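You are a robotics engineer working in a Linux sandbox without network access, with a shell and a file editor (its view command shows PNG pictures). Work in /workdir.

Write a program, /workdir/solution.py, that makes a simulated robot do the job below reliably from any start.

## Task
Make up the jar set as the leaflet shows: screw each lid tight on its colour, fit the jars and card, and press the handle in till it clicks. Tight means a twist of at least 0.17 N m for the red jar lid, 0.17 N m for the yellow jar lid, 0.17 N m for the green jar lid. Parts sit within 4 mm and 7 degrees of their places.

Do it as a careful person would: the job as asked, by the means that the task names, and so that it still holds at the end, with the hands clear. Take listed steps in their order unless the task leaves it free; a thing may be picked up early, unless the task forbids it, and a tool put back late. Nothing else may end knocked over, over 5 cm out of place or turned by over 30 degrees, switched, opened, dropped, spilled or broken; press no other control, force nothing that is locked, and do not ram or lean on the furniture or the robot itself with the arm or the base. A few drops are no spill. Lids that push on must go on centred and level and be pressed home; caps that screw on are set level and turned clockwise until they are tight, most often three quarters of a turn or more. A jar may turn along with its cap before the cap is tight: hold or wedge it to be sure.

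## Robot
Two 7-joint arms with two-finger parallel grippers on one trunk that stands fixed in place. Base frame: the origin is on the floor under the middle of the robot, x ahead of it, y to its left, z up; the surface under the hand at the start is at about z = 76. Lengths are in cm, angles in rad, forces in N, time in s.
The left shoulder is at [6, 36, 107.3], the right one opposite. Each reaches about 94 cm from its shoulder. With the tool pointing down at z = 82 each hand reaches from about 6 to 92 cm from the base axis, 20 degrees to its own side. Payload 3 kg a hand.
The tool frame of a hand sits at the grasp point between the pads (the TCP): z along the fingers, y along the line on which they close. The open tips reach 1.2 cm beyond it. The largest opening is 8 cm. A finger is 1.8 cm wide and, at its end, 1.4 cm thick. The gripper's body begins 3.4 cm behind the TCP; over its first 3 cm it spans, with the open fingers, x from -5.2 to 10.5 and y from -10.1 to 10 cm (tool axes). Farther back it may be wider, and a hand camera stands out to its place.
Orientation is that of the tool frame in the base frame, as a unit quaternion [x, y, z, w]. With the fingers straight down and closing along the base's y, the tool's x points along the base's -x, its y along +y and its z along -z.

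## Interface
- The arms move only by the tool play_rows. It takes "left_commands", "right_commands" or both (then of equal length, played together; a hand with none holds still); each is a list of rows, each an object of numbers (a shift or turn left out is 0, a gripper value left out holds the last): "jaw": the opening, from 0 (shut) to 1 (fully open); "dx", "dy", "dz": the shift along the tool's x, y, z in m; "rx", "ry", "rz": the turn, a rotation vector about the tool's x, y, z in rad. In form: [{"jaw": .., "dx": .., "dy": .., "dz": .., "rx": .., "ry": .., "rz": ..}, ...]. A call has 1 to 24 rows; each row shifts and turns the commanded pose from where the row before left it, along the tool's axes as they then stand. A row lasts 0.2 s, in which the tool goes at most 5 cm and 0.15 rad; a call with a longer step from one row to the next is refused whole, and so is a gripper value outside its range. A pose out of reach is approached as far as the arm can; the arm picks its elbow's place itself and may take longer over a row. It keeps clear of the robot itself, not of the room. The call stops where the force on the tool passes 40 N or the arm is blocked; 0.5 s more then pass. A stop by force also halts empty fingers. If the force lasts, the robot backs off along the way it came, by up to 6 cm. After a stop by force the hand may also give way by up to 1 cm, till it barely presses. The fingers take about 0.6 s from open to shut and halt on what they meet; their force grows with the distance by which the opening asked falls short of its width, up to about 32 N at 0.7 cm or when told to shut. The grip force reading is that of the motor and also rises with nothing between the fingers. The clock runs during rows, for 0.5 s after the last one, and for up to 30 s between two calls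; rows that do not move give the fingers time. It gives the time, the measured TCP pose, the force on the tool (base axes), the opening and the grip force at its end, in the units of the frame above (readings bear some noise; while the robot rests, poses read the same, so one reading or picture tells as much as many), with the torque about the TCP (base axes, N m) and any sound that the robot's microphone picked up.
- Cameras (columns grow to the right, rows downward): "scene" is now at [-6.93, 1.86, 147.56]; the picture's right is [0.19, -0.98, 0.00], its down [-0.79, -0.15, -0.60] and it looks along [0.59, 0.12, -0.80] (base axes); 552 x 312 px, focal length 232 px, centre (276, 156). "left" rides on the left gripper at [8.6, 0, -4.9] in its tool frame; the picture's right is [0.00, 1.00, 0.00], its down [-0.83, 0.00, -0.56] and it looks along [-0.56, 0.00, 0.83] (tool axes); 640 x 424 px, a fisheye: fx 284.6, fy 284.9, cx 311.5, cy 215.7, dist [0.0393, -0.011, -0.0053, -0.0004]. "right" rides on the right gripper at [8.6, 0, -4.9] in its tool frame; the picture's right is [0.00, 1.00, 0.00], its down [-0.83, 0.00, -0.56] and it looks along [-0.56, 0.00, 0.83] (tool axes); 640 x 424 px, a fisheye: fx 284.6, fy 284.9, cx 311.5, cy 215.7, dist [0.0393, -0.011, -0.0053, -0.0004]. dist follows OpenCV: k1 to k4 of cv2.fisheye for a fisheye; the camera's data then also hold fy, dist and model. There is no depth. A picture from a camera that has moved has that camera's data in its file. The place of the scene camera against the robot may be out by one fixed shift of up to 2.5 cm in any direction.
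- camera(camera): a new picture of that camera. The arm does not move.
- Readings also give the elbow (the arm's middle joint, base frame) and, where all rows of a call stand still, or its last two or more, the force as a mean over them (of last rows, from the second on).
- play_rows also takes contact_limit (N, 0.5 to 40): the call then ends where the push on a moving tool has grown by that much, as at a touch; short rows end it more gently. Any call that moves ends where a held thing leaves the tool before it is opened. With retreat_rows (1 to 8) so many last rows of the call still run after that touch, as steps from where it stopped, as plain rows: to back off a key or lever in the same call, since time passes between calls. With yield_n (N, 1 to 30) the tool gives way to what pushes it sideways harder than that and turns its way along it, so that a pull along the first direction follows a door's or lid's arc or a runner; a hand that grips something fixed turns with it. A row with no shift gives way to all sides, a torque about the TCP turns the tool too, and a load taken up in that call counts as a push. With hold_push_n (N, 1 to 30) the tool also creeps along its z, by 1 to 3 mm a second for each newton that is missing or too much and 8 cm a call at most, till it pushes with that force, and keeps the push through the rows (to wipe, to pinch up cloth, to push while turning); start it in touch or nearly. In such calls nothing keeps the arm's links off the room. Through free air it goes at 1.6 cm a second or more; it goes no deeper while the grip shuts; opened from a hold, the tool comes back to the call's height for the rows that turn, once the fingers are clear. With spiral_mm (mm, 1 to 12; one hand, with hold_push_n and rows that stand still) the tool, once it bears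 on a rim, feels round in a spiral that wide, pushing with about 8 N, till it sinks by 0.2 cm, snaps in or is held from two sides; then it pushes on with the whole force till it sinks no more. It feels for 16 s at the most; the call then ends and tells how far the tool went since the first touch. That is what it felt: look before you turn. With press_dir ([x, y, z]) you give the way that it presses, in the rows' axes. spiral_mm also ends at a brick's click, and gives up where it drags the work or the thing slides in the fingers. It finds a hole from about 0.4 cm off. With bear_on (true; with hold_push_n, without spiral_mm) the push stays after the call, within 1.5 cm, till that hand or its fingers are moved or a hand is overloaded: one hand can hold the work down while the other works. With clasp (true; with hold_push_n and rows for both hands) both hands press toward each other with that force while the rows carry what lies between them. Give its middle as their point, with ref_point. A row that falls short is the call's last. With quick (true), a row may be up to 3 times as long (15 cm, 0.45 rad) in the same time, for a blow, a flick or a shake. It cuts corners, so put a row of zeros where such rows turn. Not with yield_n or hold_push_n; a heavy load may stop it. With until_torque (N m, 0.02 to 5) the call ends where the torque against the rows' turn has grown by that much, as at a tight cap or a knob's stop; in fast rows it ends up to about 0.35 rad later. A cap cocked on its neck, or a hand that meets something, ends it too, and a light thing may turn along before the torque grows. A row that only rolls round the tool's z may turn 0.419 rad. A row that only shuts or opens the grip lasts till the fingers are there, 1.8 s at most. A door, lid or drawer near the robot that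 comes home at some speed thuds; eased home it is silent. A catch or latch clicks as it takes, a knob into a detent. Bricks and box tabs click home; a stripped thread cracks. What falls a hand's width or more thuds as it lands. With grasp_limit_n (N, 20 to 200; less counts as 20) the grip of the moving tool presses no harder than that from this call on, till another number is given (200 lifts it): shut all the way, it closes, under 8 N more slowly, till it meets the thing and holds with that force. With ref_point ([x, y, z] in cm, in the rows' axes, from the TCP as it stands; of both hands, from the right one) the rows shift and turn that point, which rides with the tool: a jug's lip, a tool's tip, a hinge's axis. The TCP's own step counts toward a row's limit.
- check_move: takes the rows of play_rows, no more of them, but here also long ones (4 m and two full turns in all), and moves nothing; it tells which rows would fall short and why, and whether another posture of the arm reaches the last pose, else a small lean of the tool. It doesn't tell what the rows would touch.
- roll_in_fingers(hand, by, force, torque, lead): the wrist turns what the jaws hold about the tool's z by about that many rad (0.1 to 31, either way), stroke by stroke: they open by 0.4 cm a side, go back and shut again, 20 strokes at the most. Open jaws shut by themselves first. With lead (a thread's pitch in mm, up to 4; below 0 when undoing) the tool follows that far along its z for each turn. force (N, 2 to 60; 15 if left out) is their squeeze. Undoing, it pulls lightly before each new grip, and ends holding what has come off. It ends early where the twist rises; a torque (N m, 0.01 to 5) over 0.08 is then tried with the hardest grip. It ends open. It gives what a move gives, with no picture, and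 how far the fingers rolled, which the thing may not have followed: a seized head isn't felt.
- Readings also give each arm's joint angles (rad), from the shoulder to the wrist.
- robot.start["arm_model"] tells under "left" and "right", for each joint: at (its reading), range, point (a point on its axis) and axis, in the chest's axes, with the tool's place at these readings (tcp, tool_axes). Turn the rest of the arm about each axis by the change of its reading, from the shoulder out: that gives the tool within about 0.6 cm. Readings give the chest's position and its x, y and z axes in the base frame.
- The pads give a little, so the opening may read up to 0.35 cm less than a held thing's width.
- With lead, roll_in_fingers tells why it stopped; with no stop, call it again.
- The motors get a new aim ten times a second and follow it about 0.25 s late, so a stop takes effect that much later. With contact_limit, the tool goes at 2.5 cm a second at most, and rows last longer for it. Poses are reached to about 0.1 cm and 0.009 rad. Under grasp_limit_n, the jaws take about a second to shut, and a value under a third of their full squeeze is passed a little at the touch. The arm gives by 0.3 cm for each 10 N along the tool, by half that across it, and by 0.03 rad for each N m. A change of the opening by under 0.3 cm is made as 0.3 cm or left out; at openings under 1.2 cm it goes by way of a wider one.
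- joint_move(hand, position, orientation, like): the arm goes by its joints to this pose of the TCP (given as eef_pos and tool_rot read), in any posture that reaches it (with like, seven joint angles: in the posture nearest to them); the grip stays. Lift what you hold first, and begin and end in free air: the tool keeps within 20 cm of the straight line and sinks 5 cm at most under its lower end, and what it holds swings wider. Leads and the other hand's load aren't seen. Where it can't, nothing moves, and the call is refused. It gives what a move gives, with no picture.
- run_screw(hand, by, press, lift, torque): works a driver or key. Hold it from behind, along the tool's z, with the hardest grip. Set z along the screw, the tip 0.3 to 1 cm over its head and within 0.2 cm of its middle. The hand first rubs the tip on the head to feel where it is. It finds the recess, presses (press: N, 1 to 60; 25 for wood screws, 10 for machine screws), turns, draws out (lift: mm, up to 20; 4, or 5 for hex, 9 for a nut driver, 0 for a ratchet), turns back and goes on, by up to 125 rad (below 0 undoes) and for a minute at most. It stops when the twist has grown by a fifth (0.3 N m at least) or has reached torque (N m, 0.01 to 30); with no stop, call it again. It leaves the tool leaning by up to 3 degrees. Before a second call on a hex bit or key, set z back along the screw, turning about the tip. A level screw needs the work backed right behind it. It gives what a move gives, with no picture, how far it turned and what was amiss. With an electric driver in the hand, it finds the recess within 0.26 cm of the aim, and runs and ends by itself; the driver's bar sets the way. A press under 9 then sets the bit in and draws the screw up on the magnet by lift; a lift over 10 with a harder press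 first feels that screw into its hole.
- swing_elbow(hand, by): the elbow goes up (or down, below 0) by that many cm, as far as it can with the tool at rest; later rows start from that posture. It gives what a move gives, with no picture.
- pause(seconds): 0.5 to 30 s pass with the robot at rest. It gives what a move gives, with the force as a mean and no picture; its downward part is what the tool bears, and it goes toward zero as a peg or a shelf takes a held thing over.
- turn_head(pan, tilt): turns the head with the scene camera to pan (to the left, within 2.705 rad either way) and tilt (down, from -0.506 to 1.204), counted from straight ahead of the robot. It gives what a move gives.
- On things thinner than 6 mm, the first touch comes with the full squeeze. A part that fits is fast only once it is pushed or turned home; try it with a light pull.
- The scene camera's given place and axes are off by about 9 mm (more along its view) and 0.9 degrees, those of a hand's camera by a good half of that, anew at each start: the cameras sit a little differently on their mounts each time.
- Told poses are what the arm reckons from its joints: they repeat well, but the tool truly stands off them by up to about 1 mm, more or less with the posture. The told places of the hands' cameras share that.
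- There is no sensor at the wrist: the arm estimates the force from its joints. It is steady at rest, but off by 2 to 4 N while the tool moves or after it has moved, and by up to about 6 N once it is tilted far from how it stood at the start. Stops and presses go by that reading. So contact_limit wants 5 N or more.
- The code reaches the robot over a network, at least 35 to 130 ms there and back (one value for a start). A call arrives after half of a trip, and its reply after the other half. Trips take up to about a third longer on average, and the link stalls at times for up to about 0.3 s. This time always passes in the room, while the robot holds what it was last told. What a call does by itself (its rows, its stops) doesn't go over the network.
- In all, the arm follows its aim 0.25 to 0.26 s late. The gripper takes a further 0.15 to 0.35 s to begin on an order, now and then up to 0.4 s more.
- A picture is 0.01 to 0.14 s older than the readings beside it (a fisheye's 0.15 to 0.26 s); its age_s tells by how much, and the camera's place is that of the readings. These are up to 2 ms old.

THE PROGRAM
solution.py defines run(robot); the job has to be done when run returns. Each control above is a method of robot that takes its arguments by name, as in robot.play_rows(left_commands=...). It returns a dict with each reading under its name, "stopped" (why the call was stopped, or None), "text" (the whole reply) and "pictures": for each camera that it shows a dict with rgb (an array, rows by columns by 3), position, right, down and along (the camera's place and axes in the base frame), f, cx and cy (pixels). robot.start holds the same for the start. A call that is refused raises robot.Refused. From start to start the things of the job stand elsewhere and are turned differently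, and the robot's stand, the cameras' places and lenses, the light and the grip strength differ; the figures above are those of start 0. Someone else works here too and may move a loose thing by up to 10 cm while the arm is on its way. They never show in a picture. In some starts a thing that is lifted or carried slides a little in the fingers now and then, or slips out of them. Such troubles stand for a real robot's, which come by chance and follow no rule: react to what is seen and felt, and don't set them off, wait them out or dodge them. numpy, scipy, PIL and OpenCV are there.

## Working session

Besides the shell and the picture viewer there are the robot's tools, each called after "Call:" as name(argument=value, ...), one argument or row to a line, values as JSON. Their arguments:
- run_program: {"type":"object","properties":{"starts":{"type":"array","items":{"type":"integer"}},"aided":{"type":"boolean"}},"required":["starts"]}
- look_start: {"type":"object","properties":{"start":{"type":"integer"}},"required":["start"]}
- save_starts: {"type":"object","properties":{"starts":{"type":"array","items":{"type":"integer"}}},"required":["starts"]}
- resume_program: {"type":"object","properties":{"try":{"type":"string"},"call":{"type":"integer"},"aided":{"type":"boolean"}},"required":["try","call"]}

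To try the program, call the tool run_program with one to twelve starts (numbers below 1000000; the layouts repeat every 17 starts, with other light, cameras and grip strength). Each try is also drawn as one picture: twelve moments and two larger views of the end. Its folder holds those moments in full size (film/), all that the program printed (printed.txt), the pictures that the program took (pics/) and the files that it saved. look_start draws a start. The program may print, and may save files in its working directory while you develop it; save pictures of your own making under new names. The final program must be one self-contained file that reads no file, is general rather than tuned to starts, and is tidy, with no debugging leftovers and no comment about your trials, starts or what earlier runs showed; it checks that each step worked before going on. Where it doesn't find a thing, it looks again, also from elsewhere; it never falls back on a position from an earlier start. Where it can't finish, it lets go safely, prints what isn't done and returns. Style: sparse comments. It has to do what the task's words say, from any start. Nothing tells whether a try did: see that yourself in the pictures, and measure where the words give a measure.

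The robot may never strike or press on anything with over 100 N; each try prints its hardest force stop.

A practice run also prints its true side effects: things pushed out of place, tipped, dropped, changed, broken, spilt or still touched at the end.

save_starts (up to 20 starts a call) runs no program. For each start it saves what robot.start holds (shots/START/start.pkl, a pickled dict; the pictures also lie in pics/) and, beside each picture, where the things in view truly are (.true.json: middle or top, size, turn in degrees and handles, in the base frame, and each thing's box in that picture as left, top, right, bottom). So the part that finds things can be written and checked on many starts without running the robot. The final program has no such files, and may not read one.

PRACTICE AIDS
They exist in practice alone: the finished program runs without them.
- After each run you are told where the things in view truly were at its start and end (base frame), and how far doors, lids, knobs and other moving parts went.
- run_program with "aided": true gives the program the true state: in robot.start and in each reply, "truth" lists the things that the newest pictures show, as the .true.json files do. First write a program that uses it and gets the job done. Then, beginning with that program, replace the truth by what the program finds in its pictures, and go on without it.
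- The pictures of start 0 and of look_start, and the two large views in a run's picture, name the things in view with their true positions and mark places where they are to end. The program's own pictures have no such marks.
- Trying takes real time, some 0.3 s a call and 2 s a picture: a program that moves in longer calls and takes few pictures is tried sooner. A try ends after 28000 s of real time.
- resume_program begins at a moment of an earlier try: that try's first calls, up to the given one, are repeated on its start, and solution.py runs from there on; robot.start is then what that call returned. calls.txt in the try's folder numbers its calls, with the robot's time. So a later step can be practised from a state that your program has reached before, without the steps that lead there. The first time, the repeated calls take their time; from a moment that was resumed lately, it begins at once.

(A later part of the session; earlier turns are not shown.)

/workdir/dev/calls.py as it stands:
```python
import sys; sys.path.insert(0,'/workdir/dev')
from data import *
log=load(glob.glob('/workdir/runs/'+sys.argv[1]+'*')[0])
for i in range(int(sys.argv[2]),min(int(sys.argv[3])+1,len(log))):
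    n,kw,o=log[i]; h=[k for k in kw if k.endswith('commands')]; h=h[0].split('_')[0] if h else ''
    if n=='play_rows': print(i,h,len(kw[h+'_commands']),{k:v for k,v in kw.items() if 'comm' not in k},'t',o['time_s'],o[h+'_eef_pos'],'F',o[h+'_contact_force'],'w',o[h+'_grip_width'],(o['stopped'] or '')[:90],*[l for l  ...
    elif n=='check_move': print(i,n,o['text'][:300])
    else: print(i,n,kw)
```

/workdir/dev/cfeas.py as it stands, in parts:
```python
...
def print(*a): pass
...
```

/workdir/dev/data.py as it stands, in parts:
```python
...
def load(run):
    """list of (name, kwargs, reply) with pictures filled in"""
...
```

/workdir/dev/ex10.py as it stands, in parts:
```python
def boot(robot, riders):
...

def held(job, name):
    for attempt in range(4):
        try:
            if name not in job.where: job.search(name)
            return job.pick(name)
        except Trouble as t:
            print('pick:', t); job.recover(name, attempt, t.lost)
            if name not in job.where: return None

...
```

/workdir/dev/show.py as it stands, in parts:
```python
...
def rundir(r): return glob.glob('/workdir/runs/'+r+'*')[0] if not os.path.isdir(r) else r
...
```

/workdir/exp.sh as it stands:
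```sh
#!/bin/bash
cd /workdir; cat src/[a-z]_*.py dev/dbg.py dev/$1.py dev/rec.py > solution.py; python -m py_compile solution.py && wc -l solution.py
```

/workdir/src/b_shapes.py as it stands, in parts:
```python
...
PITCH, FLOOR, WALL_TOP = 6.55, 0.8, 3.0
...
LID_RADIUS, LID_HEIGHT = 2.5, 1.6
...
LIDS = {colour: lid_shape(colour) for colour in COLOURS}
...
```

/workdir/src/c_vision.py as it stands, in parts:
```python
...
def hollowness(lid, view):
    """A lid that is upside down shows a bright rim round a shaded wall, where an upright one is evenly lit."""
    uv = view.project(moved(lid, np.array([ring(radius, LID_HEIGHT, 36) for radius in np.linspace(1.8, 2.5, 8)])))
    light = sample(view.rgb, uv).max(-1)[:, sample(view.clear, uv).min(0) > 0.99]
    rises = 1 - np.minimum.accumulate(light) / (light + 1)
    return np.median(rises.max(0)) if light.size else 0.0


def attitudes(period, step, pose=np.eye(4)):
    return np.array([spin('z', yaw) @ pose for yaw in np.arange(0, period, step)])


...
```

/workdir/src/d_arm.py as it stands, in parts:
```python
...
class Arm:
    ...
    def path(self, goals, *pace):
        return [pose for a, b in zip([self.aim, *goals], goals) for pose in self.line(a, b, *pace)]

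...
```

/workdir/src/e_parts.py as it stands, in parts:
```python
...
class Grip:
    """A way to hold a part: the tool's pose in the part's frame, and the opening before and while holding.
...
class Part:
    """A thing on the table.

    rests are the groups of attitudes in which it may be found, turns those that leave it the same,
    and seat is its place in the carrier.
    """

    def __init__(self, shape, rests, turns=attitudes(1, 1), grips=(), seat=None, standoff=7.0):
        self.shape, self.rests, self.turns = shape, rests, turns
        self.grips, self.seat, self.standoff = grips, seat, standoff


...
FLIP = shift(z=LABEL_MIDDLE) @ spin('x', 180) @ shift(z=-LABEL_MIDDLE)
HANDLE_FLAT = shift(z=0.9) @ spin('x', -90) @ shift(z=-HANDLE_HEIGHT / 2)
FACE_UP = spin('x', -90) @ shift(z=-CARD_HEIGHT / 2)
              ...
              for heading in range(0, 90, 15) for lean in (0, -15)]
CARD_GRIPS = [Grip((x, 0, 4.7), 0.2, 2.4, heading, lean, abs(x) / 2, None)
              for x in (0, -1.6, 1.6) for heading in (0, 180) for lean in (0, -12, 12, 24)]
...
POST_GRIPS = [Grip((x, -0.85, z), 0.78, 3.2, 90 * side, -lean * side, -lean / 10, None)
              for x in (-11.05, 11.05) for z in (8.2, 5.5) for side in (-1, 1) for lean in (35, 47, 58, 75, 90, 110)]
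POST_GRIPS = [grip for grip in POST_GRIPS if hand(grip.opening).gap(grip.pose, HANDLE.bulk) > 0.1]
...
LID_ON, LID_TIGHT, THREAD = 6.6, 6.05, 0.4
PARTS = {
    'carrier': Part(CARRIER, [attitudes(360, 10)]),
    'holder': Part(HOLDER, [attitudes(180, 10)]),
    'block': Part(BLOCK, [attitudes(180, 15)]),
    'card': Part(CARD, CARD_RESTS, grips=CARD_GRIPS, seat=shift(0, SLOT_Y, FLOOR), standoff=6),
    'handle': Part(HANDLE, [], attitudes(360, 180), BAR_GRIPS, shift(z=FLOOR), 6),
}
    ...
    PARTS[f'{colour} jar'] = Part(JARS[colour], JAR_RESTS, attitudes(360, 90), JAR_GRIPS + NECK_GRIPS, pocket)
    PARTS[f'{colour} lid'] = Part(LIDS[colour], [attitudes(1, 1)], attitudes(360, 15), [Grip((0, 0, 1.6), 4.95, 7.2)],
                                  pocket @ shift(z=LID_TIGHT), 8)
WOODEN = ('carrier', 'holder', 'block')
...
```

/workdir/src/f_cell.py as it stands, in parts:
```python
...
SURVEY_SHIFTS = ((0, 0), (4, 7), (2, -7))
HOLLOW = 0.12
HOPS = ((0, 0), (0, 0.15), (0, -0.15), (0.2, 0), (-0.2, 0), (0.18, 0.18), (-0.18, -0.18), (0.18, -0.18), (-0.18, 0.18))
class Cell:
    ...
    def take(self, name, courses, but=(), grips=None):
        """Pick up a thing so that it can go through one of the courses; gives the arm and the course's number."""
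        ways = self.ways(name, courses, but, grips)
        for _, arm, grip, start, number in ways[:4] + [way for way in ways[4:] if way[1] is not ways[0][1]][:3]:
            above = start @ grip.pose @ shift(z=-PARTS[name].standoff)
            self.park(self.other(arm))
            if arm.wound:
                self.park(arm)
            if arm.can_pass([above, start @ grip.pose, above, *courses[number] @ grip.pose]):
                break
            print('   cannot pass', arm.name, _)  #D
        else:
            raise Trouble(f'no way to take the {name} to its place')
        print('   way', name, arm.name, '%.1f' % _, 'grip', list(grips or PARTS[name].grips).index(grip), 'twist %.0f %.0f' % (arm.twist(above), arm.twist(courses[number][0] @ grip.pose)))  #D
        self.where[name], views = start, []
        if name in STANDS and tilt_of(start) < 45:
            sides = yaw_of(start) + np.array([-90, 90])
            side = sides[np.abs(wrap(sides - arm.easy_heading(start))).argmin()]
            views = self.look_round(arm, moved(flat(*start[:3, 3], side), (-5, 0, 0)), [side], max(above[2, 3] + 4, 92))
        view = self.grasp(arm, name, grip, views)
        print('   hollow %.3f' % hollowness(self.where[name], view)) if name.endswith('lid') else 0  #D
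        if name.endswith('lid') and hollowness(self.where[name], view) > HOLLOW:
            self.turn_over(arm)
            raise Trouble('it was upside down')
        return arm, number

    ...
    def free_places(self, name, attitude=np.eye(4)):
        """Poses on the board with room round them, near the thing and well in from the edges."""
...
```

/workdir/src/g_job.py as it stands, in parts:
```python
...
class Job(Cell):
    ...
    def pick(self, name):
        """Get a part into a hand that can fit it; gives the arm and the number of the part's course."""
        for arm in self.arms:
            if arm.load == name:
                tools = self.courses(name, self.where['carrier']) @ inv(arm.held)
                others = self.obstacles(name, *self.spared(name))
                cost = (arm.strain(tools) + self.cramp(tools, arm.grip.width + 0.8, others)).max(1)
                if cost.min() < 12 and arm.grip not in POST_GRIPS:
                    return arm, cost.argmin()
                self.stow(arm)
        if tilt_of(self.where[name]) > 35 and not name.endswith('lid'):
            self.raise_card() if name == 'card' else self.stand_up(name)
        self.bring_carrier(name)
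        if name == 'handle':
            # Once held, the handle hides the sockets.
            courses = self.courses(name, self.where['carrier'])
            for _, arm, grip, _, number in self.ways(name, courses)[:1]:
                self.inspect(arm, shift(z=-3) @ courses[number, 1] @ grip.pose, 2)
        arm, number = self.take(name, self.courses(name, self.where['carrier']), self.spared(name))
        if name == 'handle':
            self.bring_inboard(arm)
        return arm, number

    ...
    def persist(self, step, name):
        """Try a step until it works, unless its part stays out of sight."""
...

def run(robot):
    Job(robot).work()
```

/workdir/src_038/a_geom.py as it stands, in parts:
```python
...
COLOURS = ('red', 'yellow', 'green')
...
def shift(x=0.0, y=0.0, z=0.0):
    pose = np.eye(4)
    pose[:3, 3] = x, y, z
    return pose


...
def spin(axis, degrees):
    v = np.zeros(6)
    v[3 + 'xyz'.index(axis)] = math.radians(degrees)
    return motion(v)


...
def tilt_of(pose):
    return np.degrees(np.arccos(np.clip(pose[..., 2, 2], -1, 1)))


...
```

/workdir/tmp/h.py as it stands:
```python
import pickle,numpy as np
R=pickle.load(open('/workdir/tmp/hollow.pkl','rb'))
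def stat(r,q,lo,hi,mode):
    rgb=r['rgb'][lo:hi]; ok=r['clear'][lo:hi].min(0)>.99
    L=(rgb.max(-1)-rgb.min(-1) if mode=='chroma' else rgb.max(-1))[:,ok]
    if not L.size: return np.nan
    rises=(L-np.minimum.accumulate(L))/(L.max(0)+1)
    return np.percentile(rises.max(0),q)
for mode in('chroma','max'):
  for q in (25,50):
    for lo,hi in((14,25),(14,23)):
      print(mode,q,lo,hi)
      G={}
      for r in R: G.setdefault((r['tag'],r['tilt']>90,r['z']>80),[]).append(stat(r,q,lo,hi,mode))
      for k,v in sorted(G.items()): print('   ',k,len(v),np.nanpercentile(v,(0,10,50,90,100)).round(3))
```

View /workdir/runs/041_start302/film.png

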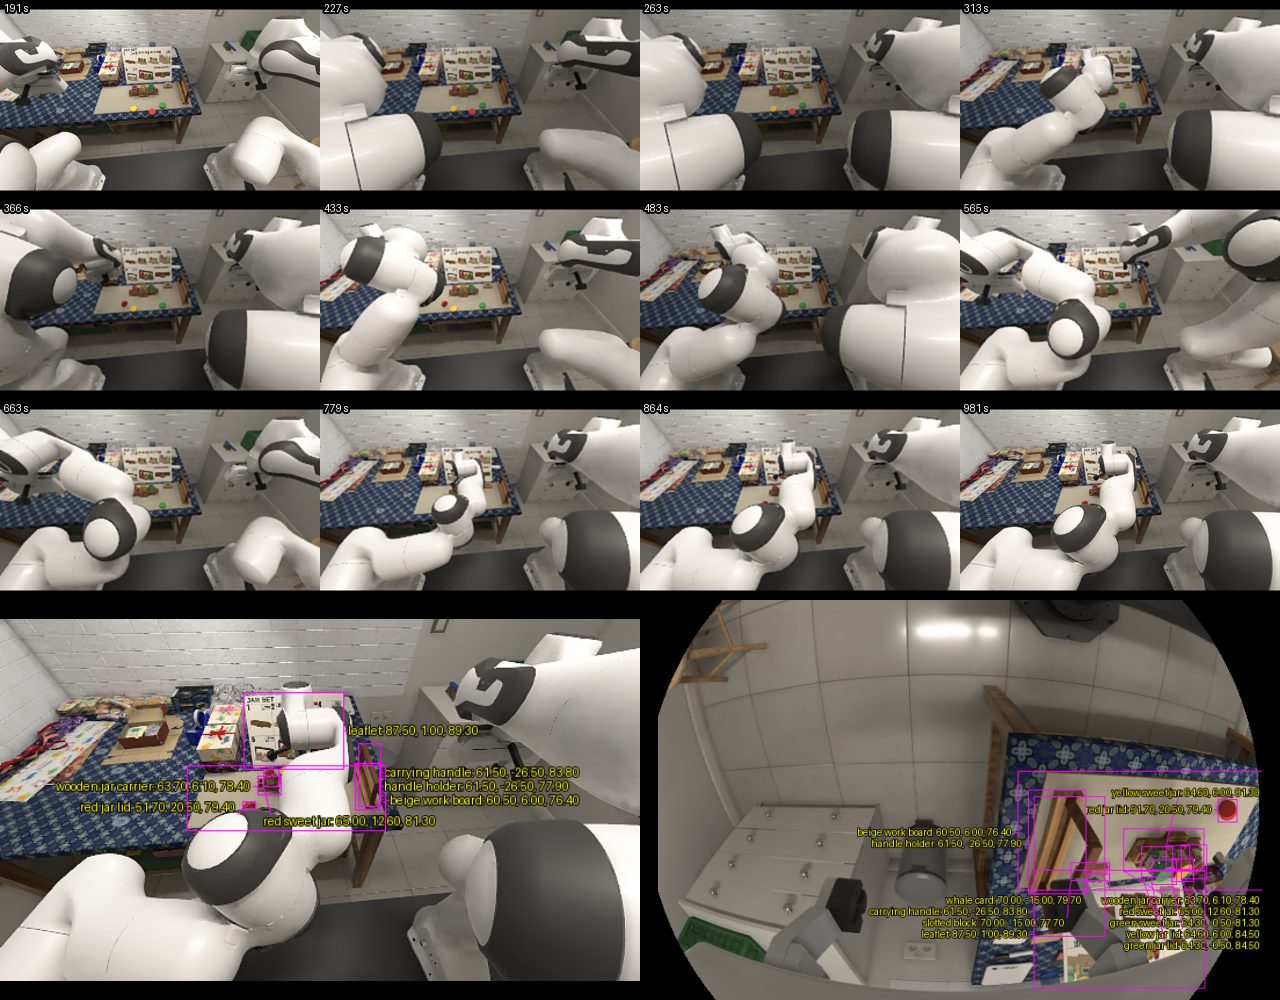

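```bash
cd /workdir && sed -n 100,240p src/b_shapes.py; tail -2 runs/041_start302/calls.txt; grep -n "POST_GRIPS" src/*
```

```text
        """This shape together with others, which are (shape, pose) pairs. The most central probes come first."""
        load = sum((shape.bulk.at(pose) for shape, pose in riders), Solid())
        parts = [(self, np.eye(4)), *riders]
        probes = [(moved(pose, points), colour, weight * (0.6 if shape is self else 0.6 / len(riders)), None)
                  for shape, pose in sorted(parts[::-1], key=lambda part: math.hypot(*part[1][:2, 3]) > 1)
                  for points, colour, weight, facing in shape.probes if facing is None]
        edges = np.concatenate([moved(pose, shape.edges) for shape, pose in parts])
        facing = np.concatenate([turned(pose, shape.facing) for shape, pose in parts])
        labelled = np.concatenate([shape.labelled for shape, _ in parts])
        return Shape(self.bulk + load, edges, probes, self.solid + load, facing, labelled)


PITCH, FLOOR, WALL_TOP = 6.55, 0.8, 3.0
SLOT_Y, SLOT_DEPTH, SOCKET_X = -4.43, 1.2, 11.0
JAR_HALF, JAR_HEIGHT, LABEL_MIDDLE = 2.55, 7.3, 4.065
LID_RADIUS, LID_HEIGHT = 2.5, 1.6
CARD_HEIGHT, HANDLE_HEIGHT, GROOVE_FLOOR = 4.6, 12.8, 0.5


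def carrier_shape():
    solid = boxes((-12.2, 12.2, -3.275, 3.275, 0, FLOOR)) + walls(0, SLOT_Y, (7.15, 1.35), (6.45, 0.55), 2.0)
    for x in (-PITCH, 0, PITCH):
        solid += walls(x, 0, (6.55, 6.55), (5.46, 5.46), WALL_TOP)
    for x in (-SOCKET_X, SOCKET_X):
        solid += walls(x, 0, (2.15, 3.2), (1.3, 2.15), WALL_TOP)
    body = np.vstack([grid(np.linspace(-9.4, 9.4, 7), (-2.9, 2.9), (2.6,)),
                      grid((-11.8, 11.8), (-2.8, 0, 2.8), (0.4,)), grid((-11.7, 11.7), (-1.2, 1.2), (2.6,))])
    slot = grid((-3, -1, 1, 3), (-4.7,), (1.6,))
    beside = np.vstack([slot * (1, -1, 1), grid((-8, -5.5, 5.5, 8), (-5, 5), (1.6,)),
                        grid((-13.5, 13.5), (-2, 2), (1,))])
    bulk = boxes((-9.83, 9.83, -3.28, 3.28, 0, WALL_TOP), (-12.2, 12.2, -3.28, 3.28, 0, FLOOR),
                 (-12.1, 12.1, -1.6, 1.6, 0, WALL_TOP), (-3.6, 3.6, -5.1, 0, 0, 2.0))
    return Shape(bulk, box_edges(solid, 2.2), [(body, 'wood', 0.8, None), (slot, 'wood', 0.2, None),
                                               (beside, 'wood', -0.3, None)], solid)


def jar_shape(colour):
    outline = np.array([(-1, -1), (1, -1), (1, 1), (-1, 1), (-1, -1)]) * (1.32, 1.125) + (0, LABEL_MIDDLE)
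    outline = np.insert(outline, 1, -2.6, 1)
    label = np.array([piece for a, b in zip(outline, outline[1:]) for piece in pieces(a, b, 0.8)])
    sweets = np.vstack([grid((-1.6, 1.6), (-1.6, 1.6), (1.2, 2.0, 5.2)), ring(1.2, 6.3, 8)[1:]])
    edges, facing, probes = [], [], [(sweets, colour, 0.6, None)]
    for quarter in range(4):
        side = spin('z', 90 * quarter)
        edges.append(moved(side, label))
        facing += [-side[:3, 1]] * len(label)
        paper = grid((-1, 0, 1), (-2.6,), (3.25, 4.05, 4.85))
        border = np.vstack([grid((-1, 0, 1), (-JAR_HALF,), (2.5, 5.55)), grid((-1.7, 1.7), (-JAR_HALF,), (3.4, 4.6))])
        probes += [(moved(side, paper), 'pale', 0.6, -side[:3, 1]), (moved(side, border), 'pale', -0.5, -side[:3, 1])]
    bulk = boxes((-JAR_HALF, JAR_HALF, -JAR_HALF, JAR_HALF, 0, JAR_HEIGHT))
    return Shape(bulk, np.concatenate(edges), probes, facing=facing, labelled=True)


def lid_shape(colour):
    edges, facing = [], []
    for z, up in ((LID_HEIGHT, 1), (0, -1)):
        rim = ring(LID_RADIUS, z, 24)
        edges += list(zip(rim, rim[1:]))
        facing += [(0, 0, 0) if up > 0 else ((a + b) * (1, 1, 0) / 5) for a, b in zip(rim, rim[1:])]
    body = np.vstack([ring(2.2, 1.35, 12)[1:], ring(2.2, 0.3, 8)[1:], ring(0.8, 0.8, 3)[1:]])
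    beside = np.vstack([ring(3.2, 1.6, 12)[1:], ring(1.5, 5.5, 6)[1:]])
    return Shape(boxes((-LID_RADIUS, LID_RADIUS, -LID_RADIUS, LID_RADIUS, 0, LID_HEIGHT)), np.array(edges),
                 [(body, colour, 1.0, None), (beside, colour, -0.6, None)], facing=facing)


def plain_shape(solid, length, probes=()):
    return Shape(solid, box_edges(solid, length), probes, solid)


def card_shape():
    """The card has the same whale on both faces."""
    solid = boxes((-3, 3, -0.1, 0.1, 0, CARD_HEIGHT))
    tail, back, body, paper = (np.insert(points, 1, -0.1, 1) for points in (
        [(-0.45, 1.52), (-0.88, 1.82), (-1.2, 2.35), (-1.7, 2.87)],
        [(-0.9, 2.7), (-0.3, 2.98), (0.35, 3.06), (0.98, 2.94), (1.4, 2.62), (1.54, 2.1)],
        [(-0.6, 2.0), (-0.6, 2.5), (0, 2.3), (0, 2.75), (0.6, 2.7), (1.2, 2.3), (-1.1, 2.55), (-1.45, 2.95)],
        [(-1.5, 1.5), (-2.1, 2.2), (-0.5, 3.6), (1.6, 3.3), (2.1, 2.2), (1.7, 1.3), (0.3, 0.9)]))
    rim, whale = box_edges(solid, 0.8), np.array([*zip(tail, tail[1:]), *zip(back, back[1:])])
    edges, facing, probes = [rim], [(0, 0, 0)] * len(rim), []
    for side in (np.eye(4), spin('z', 180)):
        edges.append(moved(side, whale))
        facing += [-side[:3, 1]] * len(whale)
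        probes += [(moved(side, points), colour, weight, -side[:3, 1])
                   for points, colour, weight in ((body, 'blue', 0.7), (paper, 'blue', -0.6), (paper, 'pale', 0.3))]
    return Shape(solid, np.concatenate(edges), probes, solid, facing, np.any(facing, 1))


def handle_shape():
    solid = boxes((-11.45, 11.45, -0.9, 0.9, 11.4, HANDLE_HEIGHT),
                  (-11.45, -10.65, -0.9, 0.9, 0, 12), (10.65, 11.45, -0.9, 0.9, 0, 12))
    wood = np.vstack([grid(np.linspace(-11, 11, 9), (-0.5, 0.5), (12.1,)),
                      grid((-11.05, 11.05), (-0.5, 0.5), (3, 6, 9))])
    beside = np.vstack([grid((-8, -4, 0, 4, 8), (0,), (9, 15.2)), grid((-13.5, -8.6, 8.6, 13.5), (0,), (7,))])
    return plain_shape(solid, 1.1, [(wood, 'dark wood', 1.0, None), (beside, 'dark wood', -0.25, None)])


def stand_shape(length, width, groove, height, content=Solid()):
    """A wooden strip with a groove along it."""
    x, y = length / 2, width / 2
    solid = boxes((-x, x, -y, y, 0, GROOVE_FLOOR),
                  (-x, x, -y, -groove / 2, 0, height), (-x, x, groove / 2, y, 0, height))
    wood = grid(np.linspace(0.4 - x, x - 0.4, 6), (0.4 - y, y - 0.4), (0.3, height - 0.3))
    beside = np.vstack([grid((-x - 1, x + 1), (-1, 1), (height,)), grid((-x / 2, x / 2), (-y - 1, y + 1), (height,))])
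    shape = plain_shape(solid, 2.0, [(wood, 'wood', 1.0, None), (beside, 'wood', -0.5, None)])
    shape.solid += content.at(shift(z=GROOVE_FLOOR))
    return shape


BOARD = plain_shape(boxes((-14.5, 14.5, -37, 37, -0.9, 0)), 3.0)
CARD, HANDLE = card_shape(), handle_shape()
BLOCK, HOLDER = stand_shape(8, 4, 0.4, 1.7, CARD.solid), stand_shape(25, 5, 2.1, 2.1, HANDLE.solid)
CARRIER = carrier_shape()
JARS = {colour: jar_shape(colour) for colour in COLOURS}
LIDS = {colour: lid_shape(colour) for colour in COLOURS}

PALM = boxes((-2.2, 2.2, -10.3, 10.3, -12, -3.4), (-3.2, 3.2, -4, 4, -12, -7), (-5.3, 0, -1.7, 1.7, -8.5, -4.2),
             (-4.6, 4.6, -9.5, 4.6, -28, -11))
CAMERA = boxes((7, 10.9, -1.3, 1.3, -8.6, -4.6), (2, 8, -0.6, 0.6, -10, -6.6))


def fingers(width):
    parts = [(0.9, 0, 1.4, -0.6, 1.2), (1.0, 0.4, 1.95, -1.4, -0.6), (1.1, 0.8, 2.6, -3.4, -1.4)]
    return boxes(*[(-x, x, side * (width / 2 + a), side * (width / 2 + b), top, tip)
                   for x, a, b, top, tip in parts for side in (-1, 1)])


def hand(width):
    return PALM + CAMERA + fingers(width)


def pads(width):
    """The outline of the dark finger pads, as the hand's camera sees it."""
    outline = np.array([((0.9, 0.15, 0.83), (0.9, 0.85, 0.83)), ((0.9, 0.92, 0.8), (0.9, 0.92, 0.15)),
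                        ((0.9, 0.92, 0.15), (0.9, 0.92, -0.5)), ((0.8, 0.83, -0.67), (-0.8, 0.83, -0.67)),
                        ((-0.9, 0.75, -0.67), (-0.9, 0.15, -0.67))]) + (0, width / 2, 0)
    dark = np.vstack([grid((0.9,), (0.1, 0.45, 0.8), (-0.5, 0.1, 0.7)), grid((-0.7, 0.1), (0.1, 0.6), (-0.65,))])
    metal = np.vstack([grid((0.9,), (1.15,), (-0.5, -0.1, 0.3, 0.7)), grid((-0.6, 0.3), (1.2,), (-1.1,)),
                       [(0.9, 1.6, -1.2)]])
    probes = [((points + (0, width / 2, 0)) * (1, side, 1), 'pale', weight, None)
              for points, weight in ((dark, -1), (metal, 1)) for side in (-1, 1)]
    return Shape(fingers(width), np.concatenate([outline, outline[:, ::-1] * (1, -1, 1)]), probes, labelled=True)
593 980.8 s pause
594 980.9 s camera
src/e_parts.py:49:POST_GRIPS = [Grip((x, -0.85, z), 0.78, 3.2, 90 * side, -lean * side, -lean / 10, None)
src/e_parts.py:51:POST_GRIPS = [grip for grip in POST_GRIPS if hand(grip.opening).gap(grip.pose, HANDLE.bulk) > 0.1]
src/f_cell.py:404:        stand = STANDS[name] if STANDS.get(name) in self.where and arm.grip not in POST_GRIPS else None
src/g_job.py:105:        places, grips = self.free_places(name), POST_GRIPS if name == 'handle' else None
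src/g_job.py:197:                if cost.min() < 12 and arm.grip not in POST_GRIPS:
```

```bash
cd /workdir && python - <<'EOF'
p='src/e_parts.py'; s=open(p).read()
s=s.replace('''    rests are the groups of attitudes in which it may be found, turns those that leave it the same,
    and seat is its place in the carrier.
    """

    def __init__(self, shape, rests, turns=attitudes(1, 1), grips=(), seat=None, standoff=7.0):
        self.shape, self.rests, self.turns = shape, rests, turns
        self.grips, self.seat, self.standoff = grips, seat, standoff
''','''    rests are the groups of attitudes in which it may be found, turns those that leave it the same,
    seat is its place in the carrier, and righting are the grips that stand it up after a fall.
    """

    def __init__(self, shape, rests, turns=attitudes(1, 1), grips=(), seat=None, standoff=7.0, righting=None):
        self.shape, self.rests, self.turns = shape, rests, turns
        self.grips, self.seat, self.standoff, self.righting = grips, seat, standoff, righting or grips
''')
s=s.replace("""HANDLE_FLAT = ""","""LID_RESTS = [attitudes(1, 1), np.concatenate([attitudes(360, 20, shift(z=z) @ spin('x', lean) @ shift(z=-0.8))
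                                              for z, lean in ((2.0, 30), (2.5, 60), (2.5, 90))])]
HANDLE_FLAT = """)
s=s.replace("""CARD_GRIPS = ""","""LID_GRIPS = [Grip((0, 0, LID_HEIGHT), 4.95, 7.2)]
RIM_GRIPS = [Grip((0, 0, 1.7), 4.95, 7.2, lean=lean) for lean in (-45, -30, 30, 45)]
CARD_GRIPS = """,1)
s=s.replace("BAR_GRIPS, shift(z=FLOOR), 6),","BAR_GRIPS, shift(z=FLOOR), 6, POST_GRIPS),")
s=s.replace("""Part(LIDS[colour], [attitudes(1, 1)], attitudes(360, 15), [Grip((0, 0, 1.6), 4.95, 7.2)],
                                  pocket @ shift(z=LID_TIGHT), 8)""","""Part(LIDS[colour], LID_RESTS, attitudes(360, 15), LID_GRIPS,
                                  pocket @ shift(z=LID_TIGHT), 8, RIM_GRIPS)""")
open(p,'w').write(s)
p='src/g_job.py'; s=open(p).read()
s=s.replace("""        places, grips = self.free_places(name), POST_GRIPS if name == 'handle' else None
        awkward = grips and not any(""","""        places, grips = self.free_places(name), PARTS[name].righting
        awkward = name == 'handle' and not any(""")
s=s.replace("and arm.grip not in POST_GRIPS:","and arm.grip in PARTS[name].grips:")
s=s.replace("if tilt_of(self.where[name]) > 35 and not name.endswith('lid'):","if tilt_of(self.where[name]) > 35:")
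open(p,'w').write(s)
p='src/f_cell.py'; s=open(p).read()
s=s.replace("        if name.endswith('lid') and hollowness(","        if grip in LID_GRIPS and hollowness(")
open(p,'w').write(s)
p='src/c_vision.py'; s=open(p).read()
s=s.replace("np.linspace(1.8, 2.5, 8)","np.linspace(1.8, 2.4, 7)")
open(p,'w').write(s)
EOF
sed -i 's/for lo,hi in((14,25),(14,23))/for lo,hi in((17,25),(17,24),(15,24))/; s/for mode in(.chroma.,.max.)/for mode in("max",)/; s/for q in (25,50)/for q in (50,65)/' tmp/h.py; python tmp/h.py | grep -v load
python - <<'EOF'
src=open('/workdir/dev/ex10.py').read()
open('/workdir/dev/ex12.py','w').write(src[:src.index('def held')]+'''
def run(robot):
    job = boot(robot, [f'{c} jar' for c in COLOURS] + ['yellow lid', 'green lid'])
    print(job.persist(job.screw_lid, 'red lid'))
''')
EOF
./exp.sh ex11
```

```text
max 50 17 25
    ('confirm', False, np.False_) 86 [0.    0.    0.01  0.03  0.071]
    ('confirm', False, np.True_) 69 [0.    0.003 0.008 0.015 0.029]
    ('refound', False, np.False_) 33 [0.    0.    0.001 0.006 0.01 ]
    ('refound', True, np.False_) 18 [0.15  0.207 0.331 0.421 0.531]
max 50 17 24
    ('confirm', False, np.False_) 86 [0.    0.    0.008 0.023 0.045]
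    ('confirm', False, np.True_) 69 [0.    0.002 0.006 0.01  0.013]
    ('refound', False, np.False_) 33 [0.    0.    0.001 0.006 0.008]
    ('refound', True, np.False_) 18 [0.104 0.114 0.28  0.388 0.487]
max 50 15 24
    ('confirm', False, np.False_) 86 [0.    0.003 0.011 0.029 0.05 ]
    ('confirm', False, np.True_) 69 [0.001 0.003 0.008 0.013 0.019]
    ('refound', False, np.False_) 33 [0.    0.001 0.004 0.009 0.012]
    ('refound', True, np.False_) 18 [0.102 0.11  0.281 0.388 0.487]
max 65 17 25
    ('confirm', False, np.False_) 86 [0.    0.003 0.015 0.04  0.157]
    ('confirm', False, np.True_) 69 [0.002 0.004 0.011 0.028 0.056]
    ('refound', False, np.False_) 33 [0.    0.    0.003 0.01  0.014]
    ('refound', True, np.False_) 18 [0.242 0.357 0.466 0.592 0.623]
max 65 17 24
    ('confirm', False, np.False_) 86 [0.    0.003 0.012 0.033 0.09 ]
    ('confirm', False, np.True_) 69 [0.002 0.004 0.008 0.013 0.023]
    ('refound', False, np.False_) 33 [0.    0.    0.003 0.008 0.012]
    ('refound', True, np.False_) 18 [0.198 0.299 0.39  0.525 0.547]
max 65 15 24
    ('confirm', False, np.False_) 86 [0.    0.004 0.017 0.043 0.099]
    ('confirm', False, np.True_) 69 [0.002 0.004 0.01  0.016 0.027]
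    ('refound', False, np.False_) 33 [0.002 0.003 0.005 0.012 0.016]
    ('refound', True, np.False_) 18 [0.205 0.299 0.387 0.533 0.548]
1910 solution.py
```

Call:
resume_program(
  try="039_start302",
  call=288,
  aided=true,
)

```text
start 302: the program ran to its end; ended at 1043 s after 366 calls; force stops 1, the hardest at 40 N; side effects: none; picture: runs/042_start302/film.png
truly, at the start (base frame, cm): wooden jar carrier middle [63.6, 6.0, 78.4], turned -90.0 degrees; red sweet jar middle [72.2, 22.8, 80.5], turned 105.0 degrees; yellow sweet jar middle [52.4, 4.4, 80.5], turned 157.0 degrees; green sweet jar middle [44.1, 25.7, 80.2], turned -77.0 degrees; whale card middle [70.0, -15.0, 79.7], turned -90.0 degrees; red jar lid middle [44.1, 0.0, 77.3], turned -133.0 degrees; yellow jar lid middle [47.5, 13.7, 77.7], turned 39.0 degrees; green jar lid middle [49.0, -8.1, 77.7], turned 7.0 degrees; carrying handle middle [61.5, -26.5, 83.8], turned 0.0 degrees; gift with a red bow middle [86.0, 35.7, 85.9], turned -89.0 degrees; handle holder middle [61.5, -26.5, 77.9], turned 0.0 degrees; maroon gift middle [86.1, 35.9, 79.2], turned -91.0 degrees; beige work board middle [60.5, 6.0, 76.4], turned -90.0 degrees; slotted block middle [70.0, -15.0, 77.7], turned -90.0 degrees; leaflet middle [87.5, 1.0, 89.3], turned -90.0 degrees
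truly, at the end (base frame, cm): wooden jar carrier middle [66.8, 9.9, 78.4], turned -93.0 degrees; red sweet jar middle [68.1, 16.5, 81.3], turned 83.0 degrees; yellow sweet jar middle [67.8, 9.9, 81.3], turned 173.0 degrees; green sweet jar middle [67.4, 3.3, 81.3], turned -96.0 degrees; whale card middle [70.1, -15.0, 79.7], turned -90.0 degrees; red jar lid middle [68.1, 16.5, 84.5], turned -99.0 degrees; yellow jar lid middle [67.8, 9.9, 84.5], turned 141.0 degrees; green jar lid middle [67.4, 3.3, 84.5], turned 101.0 degrees; carrying handle middle [61.5, -26.5, 83.8], turned 0.0 degrees; beige work board middle [60.6, 6.0, 76.4], turned -90.0 degrees; slotted block middle [70.1, -15.0, 77.7], turned -90.0 degrees; leaflet middle [87.5, 1.0, 89.3], turned -90.0 degrees; handle holder middle [61.5, -26.5, 77.9], turned 0.0 degrees; gift with a red bow middle [86.0, 35.7, 85.9], turned -89.0 degrees
[64] red lid: it was upside down
[166] red True
[268] yellow True
[366] green True
```

```bash
cd /workdir && grep -v screw runs/042_start302/debug.txt | cut -c1-150 | awk 'NR>14' | grep -v refit | head -70; python dev/calls.py 042 34 70 | cut -c1-200
```

```text
[33]    found carrier was (0.01 0.03 -0.00 0.3 0.0)
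[33]    found red jar was (-0.01 -0.12 0.05 -0.7 0.0)
[33]    found yellow jar was (-0.08 -0.07 0.05 0.3 0.0)
[33]    found green jar was (0.05 0.08 0.05 0.3 0.0)
[33]    found holder was (-0.06 -0.08 0.05 -0.0 0.0)
[33]    found block was (0.01 -0.05 0.05 0.0 0.0)
[33]    found card was (0.03 -0.07 -0.00 0.1 0.0)
[33]    found handle was (-0.11 -0.05 -0.00 0.3 0.0)
[33]    found red lid was (-0.12 0.02 -0.01 0.0 -178.2)
[33]    found yellow lid was (-0.06 0.02 0.00 0.0 0.0)
[33]    found green lid was (0.00 -0.01 0.00 0.0 0.0)
[37]    way red lid left 1.5 grip 0 twist 49 18
[40]    confirm red lid was (-0.12 0.02 -0.01 0.0 -178.2) fit (-0.09 -0.03 -0.01 0.0 -178.2) sh 0.69 n 20 lk 0.80
[43]    hollow 0.513
[58]    load red lid was (0.04 0.13 0.02 0.0 -1.9) fit (0.04 0.12 0.05 0.0 -1.2) sh 0.91 n 20 lk 0.00
[64] red lid: it was upside down
[71]    way red lid left 1.6 grip 0 twist 12 18
[74]    confirm red lid was (-0.02 0.14 0.00 0.0 0.0) fit (0.00 -0.01 0.00 0.0 0.0) sh 0.97 n 29 lk 0.89
[77]    hollow 0.018
[80]    confirm carrier was (0.01 0.03 -0.00 0.3 0.0) fit (0.00 0.11 -0.00 0.1 0.0) sh 0.76 n 79 lk 0.53
[80]    load red lid was (-0.02 -0.02 0.02 0.0 0.2) fit (-0.02 -0.03 0.05 0.0 0.2) sh 0.87 n 20 lk 0.00
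[83]    load red lid was (0.02 -0.03 -0.03 0.0 0.2) fit (0.01 -0.02 0.02 0.0 0.2) sh 1.00 n 22 lk 0.00
[83]    confirm carrier was (0.00 0.11 -0.00 0.1 0.0) fit (0.01 0.05 -0.00 0.0 0.0) sh 0.77 n 87 lk 0.55
[83]    confirm carrier was (0.00 0.11 -0.00 0.1 0.0) fit (0.01 0.08 -0.00 0.0 0.0) sh 0.78 n 184 lk 0.54
[86]    short -0.05 (0, 0) 
[166]    confirm carrier was (-0.09 0.08 -0.00 0.0 0.0) fit (-0.04 0.06 -0.00 -0.3 0.0) sh 0.80 n 98 lk 0.50
[166]    confirm red lid was (-0.05 0.04 0.05 0.0 0.0) fit (0.00 -0.01 0.07 0.0 0.0) sh 1.00 n 24 lk 0.84
[166] red True
[169]    way yellow lid left 1.1 grip 0 twist 69 23
[172]    confirm yellow lid was (-0.06 0.02 0.00 0.0 0.0) fit (-0.01 0.01 0.00 0.0 0.0) sh 1.00 n 27 lk 0.88
[175]    hollow 0.006
[178]    confirm carrier was (-0.04 0.06 -0.00 -0.3 0.0) fit (-0.04 0.08 -0.00 -0.4 0.0) sh 0.83 n 117 lk 0.70
[178]    load yellow lid was (0.02 0.01 0.03 0.0 0.4) fit (0.03 0.09 0.19 0.0 0.6) sh 1.00 n 22 lk 0.00
[181]    load yellow lid was (-0.03 0.02 0.15 0.0 0.1) fit (-0.06 0.05 0.07 0.0 0.4) sh 1.00 n 22 lk 0.00
[181]    confirm carrier was (-0.04 0.08 -0.00 -0.4 0.0) fit (-0.02 0.11 -0.00 -0.3 0.0) sh 0.71 n 89 lk 0.65
[181]    confirm carrier was (-0.04 0.08 -0.00 -0.4 0.0) fit (-0.03 0.09 -0.00 -0.4 0.0) sh 0.81 n 216 lk 0.71
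[184]    short 0.07 (0, 0) 
[268]    confirm carrier was (-0.03 0.09 -0.00 1.6 0.0) fit (0.03 0.07 -0.00 -0.1 0.0) sh 0.82 n 116 lk 0.69
[268]    confirm yellow lid was (-0.04 -0.02 0.05 0.0 0.0) fit (-0.06 -0.01 0.08 0.0 0.0) sh 1.00 n 24 lk 0.78
[268] yellow True
[271]    way green lid left 1.0 grip 0 twist 45 26
[274]    confirm green lid was (-0.10 -0.01 0.00 0.0 0.0) fit (-0.02 -0.11 0.00 0.0 0.0) sh 0.90 n 27 lk 0.89
[277]    hollow 0.010
[280]    confirm carrier was (0.03 0.07 -0.00 -0.1 0.0) fit (0.03 -0.00 -0.00 -0.1 0.0) sh 0.88 n 107 lk 0.68
[280]    load green lid was (-0.04 -0.05 -0.00 0.0 0.3) fit (-0.04 0.01 0.09 0.0 1.2) sh 1.00 n 22 lk 0.00
[283]    load green lid was (0.04 -0.03 -0.03 0.0 0.3) fit (0.02 -0.01 0.02 0.0 0.1) sh 0.95 n 21 lk 0.00
[283]    confirm carrier was (0.03 -0.00 -0.00 -0.1 0.0) fit (0.02 0.01 -0.00 0.1 0.0) sh 0.73 n 97 lk 0.61
[283]    confirm carrier was (0.03 -0.00 -0.00 -0.1 0.0) fit (0.02 0.00 -0.00 0.0 0.0) sh 0.82 n 209 lk 0.67
[286]    short -0.08 (0, 0) 
[366]    confirm carrier was (-0.18 0.10 -0.00 1.0 0.0) fit (0.02 0.06 -0.00 -0.3 0.0) sh 0.86 n 95 lk 0.71
[366]    confirm green lid was (-0.14 -0.00 0.05 0.0 0.0) fit (-0.06 -0.01 0.07 0.0 0.0) sh 1.00 n 24 lk 0.85
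[366] green True
34 right 24 {} t 590.0 [36.09, -46.08, 107.81] F [1.8, -2.0, -1.2] w 8.0 
35 right 1 {} t 590.8 [36.09, -46.06, 107.86] F [1.6, -1.7, 0.2] w 8.0 
36 pause {'seconds': 0.5}
37 check_move every row is in reach
38 left 15 {} t 595.9 [66.68, 15.9, 94.55] F [1.1, -0.2, 0.4] w 7.2 
39 pause {'seconds': 0.5}
40 camera {'camera': 'left'}
41 left 3 {} t 598.2 [66.59, 15.84, 90.54] F [-1.4, -0.6, 1.8] w 7.2 
42 left 4 {'contact_limit': 9} t 600.4 [66.42, 15.92, 86.55] F [0.9, -0.1, 0.9] w 7.2 
43 left 1 {} t 602.1 [66.42, 15.91, 86.55] F [0.9, -0.3, 0.9] w 4.92 
44 left 19 {} t 606.4 [56.45, 0.82, 101.98] F [3.4, 1.6, 0.9] w 4.92 
45 pause {'seconds': 0.5}
46 right 21 {} t 612.3 [56.56, -6.91, 101.96] F [3.0, -5.0, 0.1] w 8.0 
47 pause {'seconds': 0.5}
48 right 7 {'contact_limit': 12} t 616.4 [56.54, -0.82, 102.01] F [3.4, -4.6, -1.4] w 8.0 
49 right 1 {} t 618.2 [56.54, -0.78, 102.01] F [3.4, -4.3, -2.1] w 4.96 
50 left 1 {} t 619.2 [56.41, 0.81, 101.96] F [3.9, -1.2, 1.8] w 6.92 
51 left 4 {} t 620.6 [56.47, 6.74, 101.89] F [5.2, 1.2, 1.6] w 6.92 
52 pause {'seconds': 0.5}
53 left 21 {} t 626.4 [35.95, 46.04, 108.17] F [-0.2, -0.8, 0.4] w 6.92 
54 pause {'seconds': 0.5}
55 right 24 {} t 632.9 [54.35, -4.68, 91.7] F [1.3, -1.1, 1.1] w 4.96 
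56 right 10 {} t 635.4 [53.56, -5.93, 81.02] F [1.1, -3.0, 0.6] w 4.96 
57 pause {'seconds': 0.5}
58 camera {'camera': 'right'}
59 right 1 {} t 637.4 [53.51, -6.1, 81.0] F [0.5, -2.7, -0.9] w 4.96 
60 pause {'seconds': 0.5}
61 right 23 {'contact_limit': 7} t 641.9 [53.5, -6.08, 78.56] F [1.9, -1.3, 1.1] w 4.96 stopped in row 14 (right hand): the force on the tool changed by as much as was asked; the
62 right 1 {} t 643.0 [53.5, -6.08, 78.56] F [1.8, -1.2, 0.7] w 6.16 
63 right 4 {} t 644.4 [53.44, -6.09, 83.56] F [0.6, -1.9, 0.0] w 6.16 
64 pause {'seconds': 0.5}
65 pause {'seconds': 0.5}
66 right 1 {} t 647.5 [53.44, -6.08, 83.55] F [0.7, -1.8, -0.1] w 7.16 
67 right 4 {} t 648.9 [53.49, -6.09, 88.56] F [0.7, -2.4, -0.4] w 7.16 
68 pause {'seconds': 0.5}
69 right 16 {} t 653.7 [36.1, -45.99, 108.08] F [1.4, -1.3, -0.3] w 7.16 
70 pause {'seconds': 0.5}
```

View /workdir/runs/042_start302/film.png

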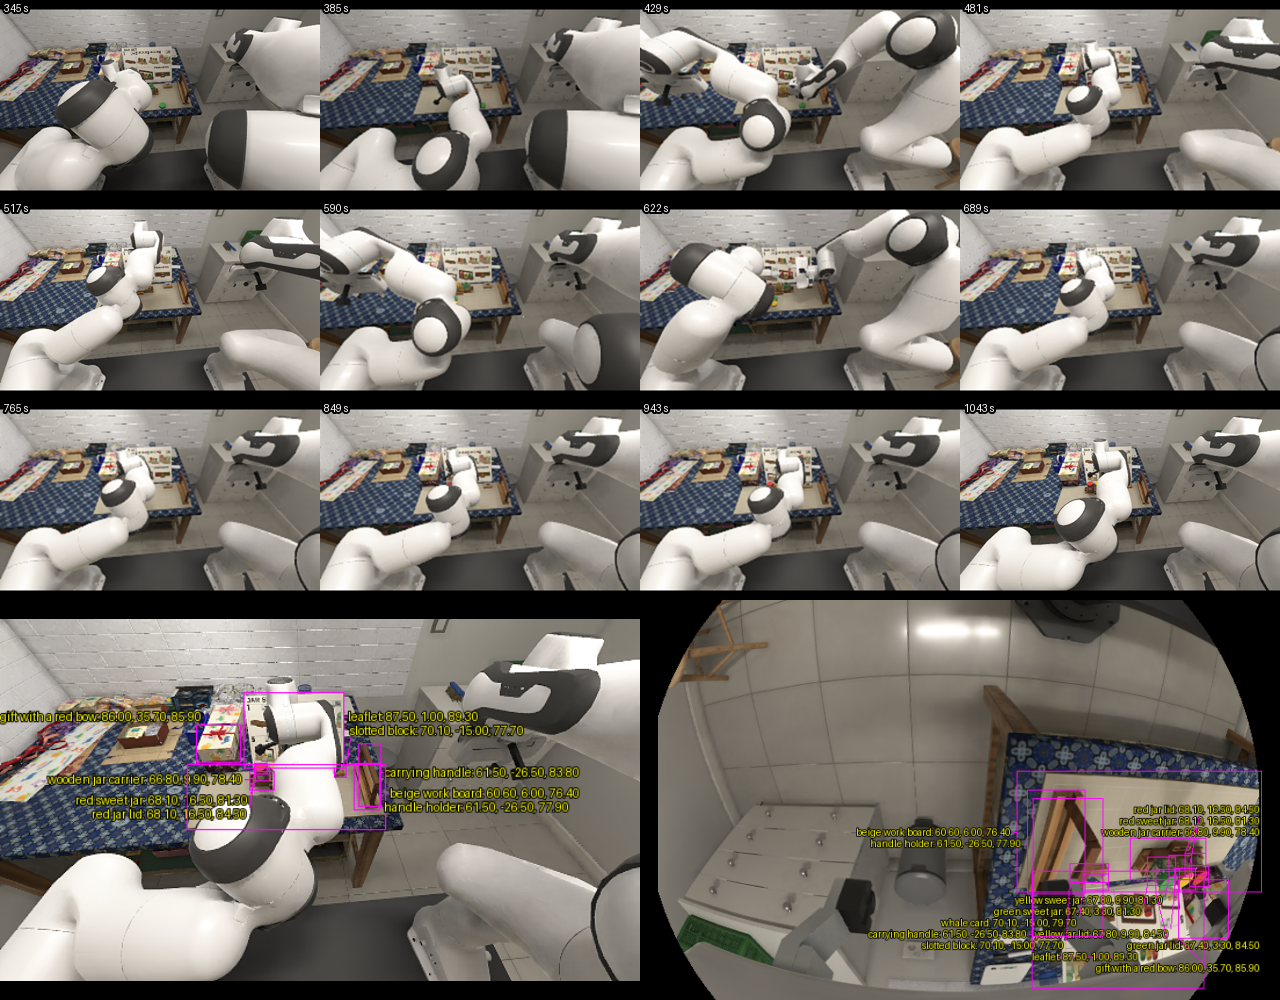

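```bash
cd /workdir && python - <<'EOF'
import sys; sys.path.insert(0,'/workdir/dev')
from show import *
log=load(rundir('042'))
for i,(n,kw,o) in enumerate(log):
    if o.get('stopped'): print(i,o['stopped'][:120])
for i in (44,46,48,53,55): print(i,log[i][2]['left_joint angles'],log[i][2]['right_joint angles'])
EOF
sed -i 's/^HOLLOW = 0.12/HOLLOW = 0.1/' src/f_cell.py; ./exp.sh ex12
```

```text
61 stopped in row 14 (right hand): the force on the tool changed by as much as was asked; the commanded pose now lies on th
86 stopped in row 10 (left hand): the force on the tool changed by as much as was asked; the commanded pose now lies on the
184 stopped in row 7 (left hand): the force on the tool changed by as much as was asked; the commanded pose now lies on the 
286 stopped in row 10 (left hand): the force on the tool changed by as much as was asked; the commanded pose now lies on the
44 [-1.698, -0.796, 1.888, 2.229, 2.292, 1.932, -1.494] [-0.7, -0.799, 0.335, 2.721, 0.26, 1.201, -0.567]
46 [-1.705, -0.798, 1.894, 2.227, 2.292, 1.939, -1.496] [-0.464, 0.365, 0.689, 2.22, 1.595, 1.274, -0.175]
48 [-1.705, -0.798, 1.894, 2.227, 2.292, 1.939, -1.496] [-0.365, 0.419, 0.73, 2.162, 1.672, 1.162, -0.19]
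53 [-1.604, -1.421, 0.897, 2.625, 0.899, 1.747, -1.203] [-0.363, 0.417, 0.73, 2.162, 1.674, 1.161, -0.19]
55 [-1.602, -1.419, 0.897, 2.625, 0.899, 1.747, -1.201] [0.093, 0.536, 0.503, 1.765, -0.093, 1.281, -0.337]
1909 solution.py
```

Call:
resume_program(
  try="041_start302",
  call=594,
  aided=true,
)

```text
start 302: the program ran to its end; ended at 1061 s after 38 calls; force stops 0; side effects: none; picture: runs/043_start302/film.png
truly, at the start (base frame, cm): wooden jar carrier middle [63.6, 6.0, 78.4], turned -90.0 degrees; red sweet jar middle [72.2, 22.8, 80.5], turned 105.0 degrees; yellow sweet jar middle [52.4, 4.4, 80.5], turned 157.0 degrees; green sweet jar middle [44.1, 25.7, 80.2], turned -77.0 degrees; whale card middle [70.0, -15.0, 79.7], turned -90.0 degrees; red jar lid middle [44.1, 0.0, 77.3], turned -133.0 degrees; yellow jar lid middle [47.5, 13.7, 77.7], turned 39.0 degrees; green jar lid middle [49.0, -8.1, 77.7], turned 7.0 degrees; carrying handle middle [61.5, -26.5, 83.8], turned 0.0 degrees; gift with a red bow middle [86.0, 35.7, 85.9], turned -89.0 degrees; handle holder middle [61.5, -26.5, 77.9], turned 0.0 degrees; maroon gift middle [86.1, 35.9, 79.2], turned -91.0 degrees; beige work board middle [60.5, 6.0, 76.4], turned -90.0 degrees; slotted block middle [70.0, -15.0, 77.7], turned -90.0 degrees; leaflet middle [87.5, 1.0, 89.3], turned -90.0 degrees
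truly, at the end (base frame, cm): wooden jar carrier middle [63.6, 6.0, 78.4], turned -92.0 degrees; red sweet jar middle [64.7, 12.6, 81.3], turned 89.0 degrees; yellow sweet jar middle [64.5, 5.9, 81.3], turned 176.0 degrees; green sweet jar middle [64.3, -0.7, 81.3], turned -95.0 degrees; whale card middle [70.0, -15.0, 79.7], turned -90.0 degrees; red jar lid middle [51.7, 20.5, 79.4], turned 139.0 degrees; yellow jar lid middle [64.5, 5.9, 84.5], turned -41.0 degrees; green jar lid middle [64.3, -0.7, 84.5], turned -68.0 degrees; carrying handle middle [61.5, -26.5, 83.8], turned 0.0 degrees; handle holder middle [61.5, -26.5, 77.9], turned 0.0 degrees
truly, parts that move: upper blank right front tab turns from 90 (shut) to 0 (open) degrees: -0 at the start, -0 to -0 on the way, -0 at the end; lower blank right front tab turns from 90 (shut) to 0 (open) degrees: -0 at the start, -0 to -0 on the way, -0 at the end
[33] red lid: no way to take the red lid to its place
[38] red lid: no way to take the red lid to its place
[38] red lid: no way to take the red lid to its place
[38] red lid: no way to take the red lid to its place
[38] red lid: no way to take the red lid to its place
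[38] red lid: no way to take the red lid to its place
[38] red lid: no way to take the red lid to its place
[38] red lid: no way to take the red lid to its place
[38] red lid: no way to take the red lid to its place
[38] red lid: no way to take the red lid to its place
[38] red lid: no way to take the red lid to its place
[38] red lid: no way to take the red lid to its place
[38] False
```

```bash
cd /workdir && grep -E "red lid|cannot" runs/043_start302/debug.txt | head; sed -n 1,40p dev/hyp.py
```

```text
[33]    confirm red lid was (13.00 -8.02 5.15 0.0 -90.0) fit (13.13 -7.88 5.02 0.0 -89.7) sh 0.35 n 66 lk 0.21
[33]    confirm red lid was (13.00 -8.02 5.75 0.0 -90.0) fit (12.82 -7.82 5.70 0.0 -89.5) sh 0.38 n 70 lk 0.38
[33]    found red lid was (0.02 0.02 0.05 0.0 0.4)
[33] red lid: no way to take the red lid to its place
[38] red lid: no way to take the red lid to its place
[38] red lid: no way to take the red lid to its place
[38] red lid: no way to take the red lid to its place
[38] red lid: no way to take the red lid to its place
[38] red lid: no way to take the red lid to its place
[38] red lid: no way to take the red lid to its place
import sys; sys.path.insert(0,'/workdir/dev')
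from refind import *
log=load(rundir(sys.argv[1])); name=sys.argv[2].replace('_',' ')
for last in map(int,sys.argv[3:]):
  calls=[i for i in range(last+1) if log[i][0]=='camera'][-3:]
  views=[view_at(log,i) for i in calls]; j=job_at(log,calls[0])
  T={}
  for v in views: T.update(v.truth)
  t=T.get(NAMES[name]); print(calls,t and (t['centre'],t['tilt']))
  t0=time.time()
  for s in j.loose_matches(name,views,j.where[name]):
    print('%.2f/%d/%.2f merit %.3f'%(s.share,s.count,s.looks,s.merit()),'tilt %.1f'%tilt_of(s.pose),moved(s.pose,PARTS[name].shape.middle), 'misread',j.misread(name,s.pose,views))
  print('%.1fs'%(time.time()-t0))
```

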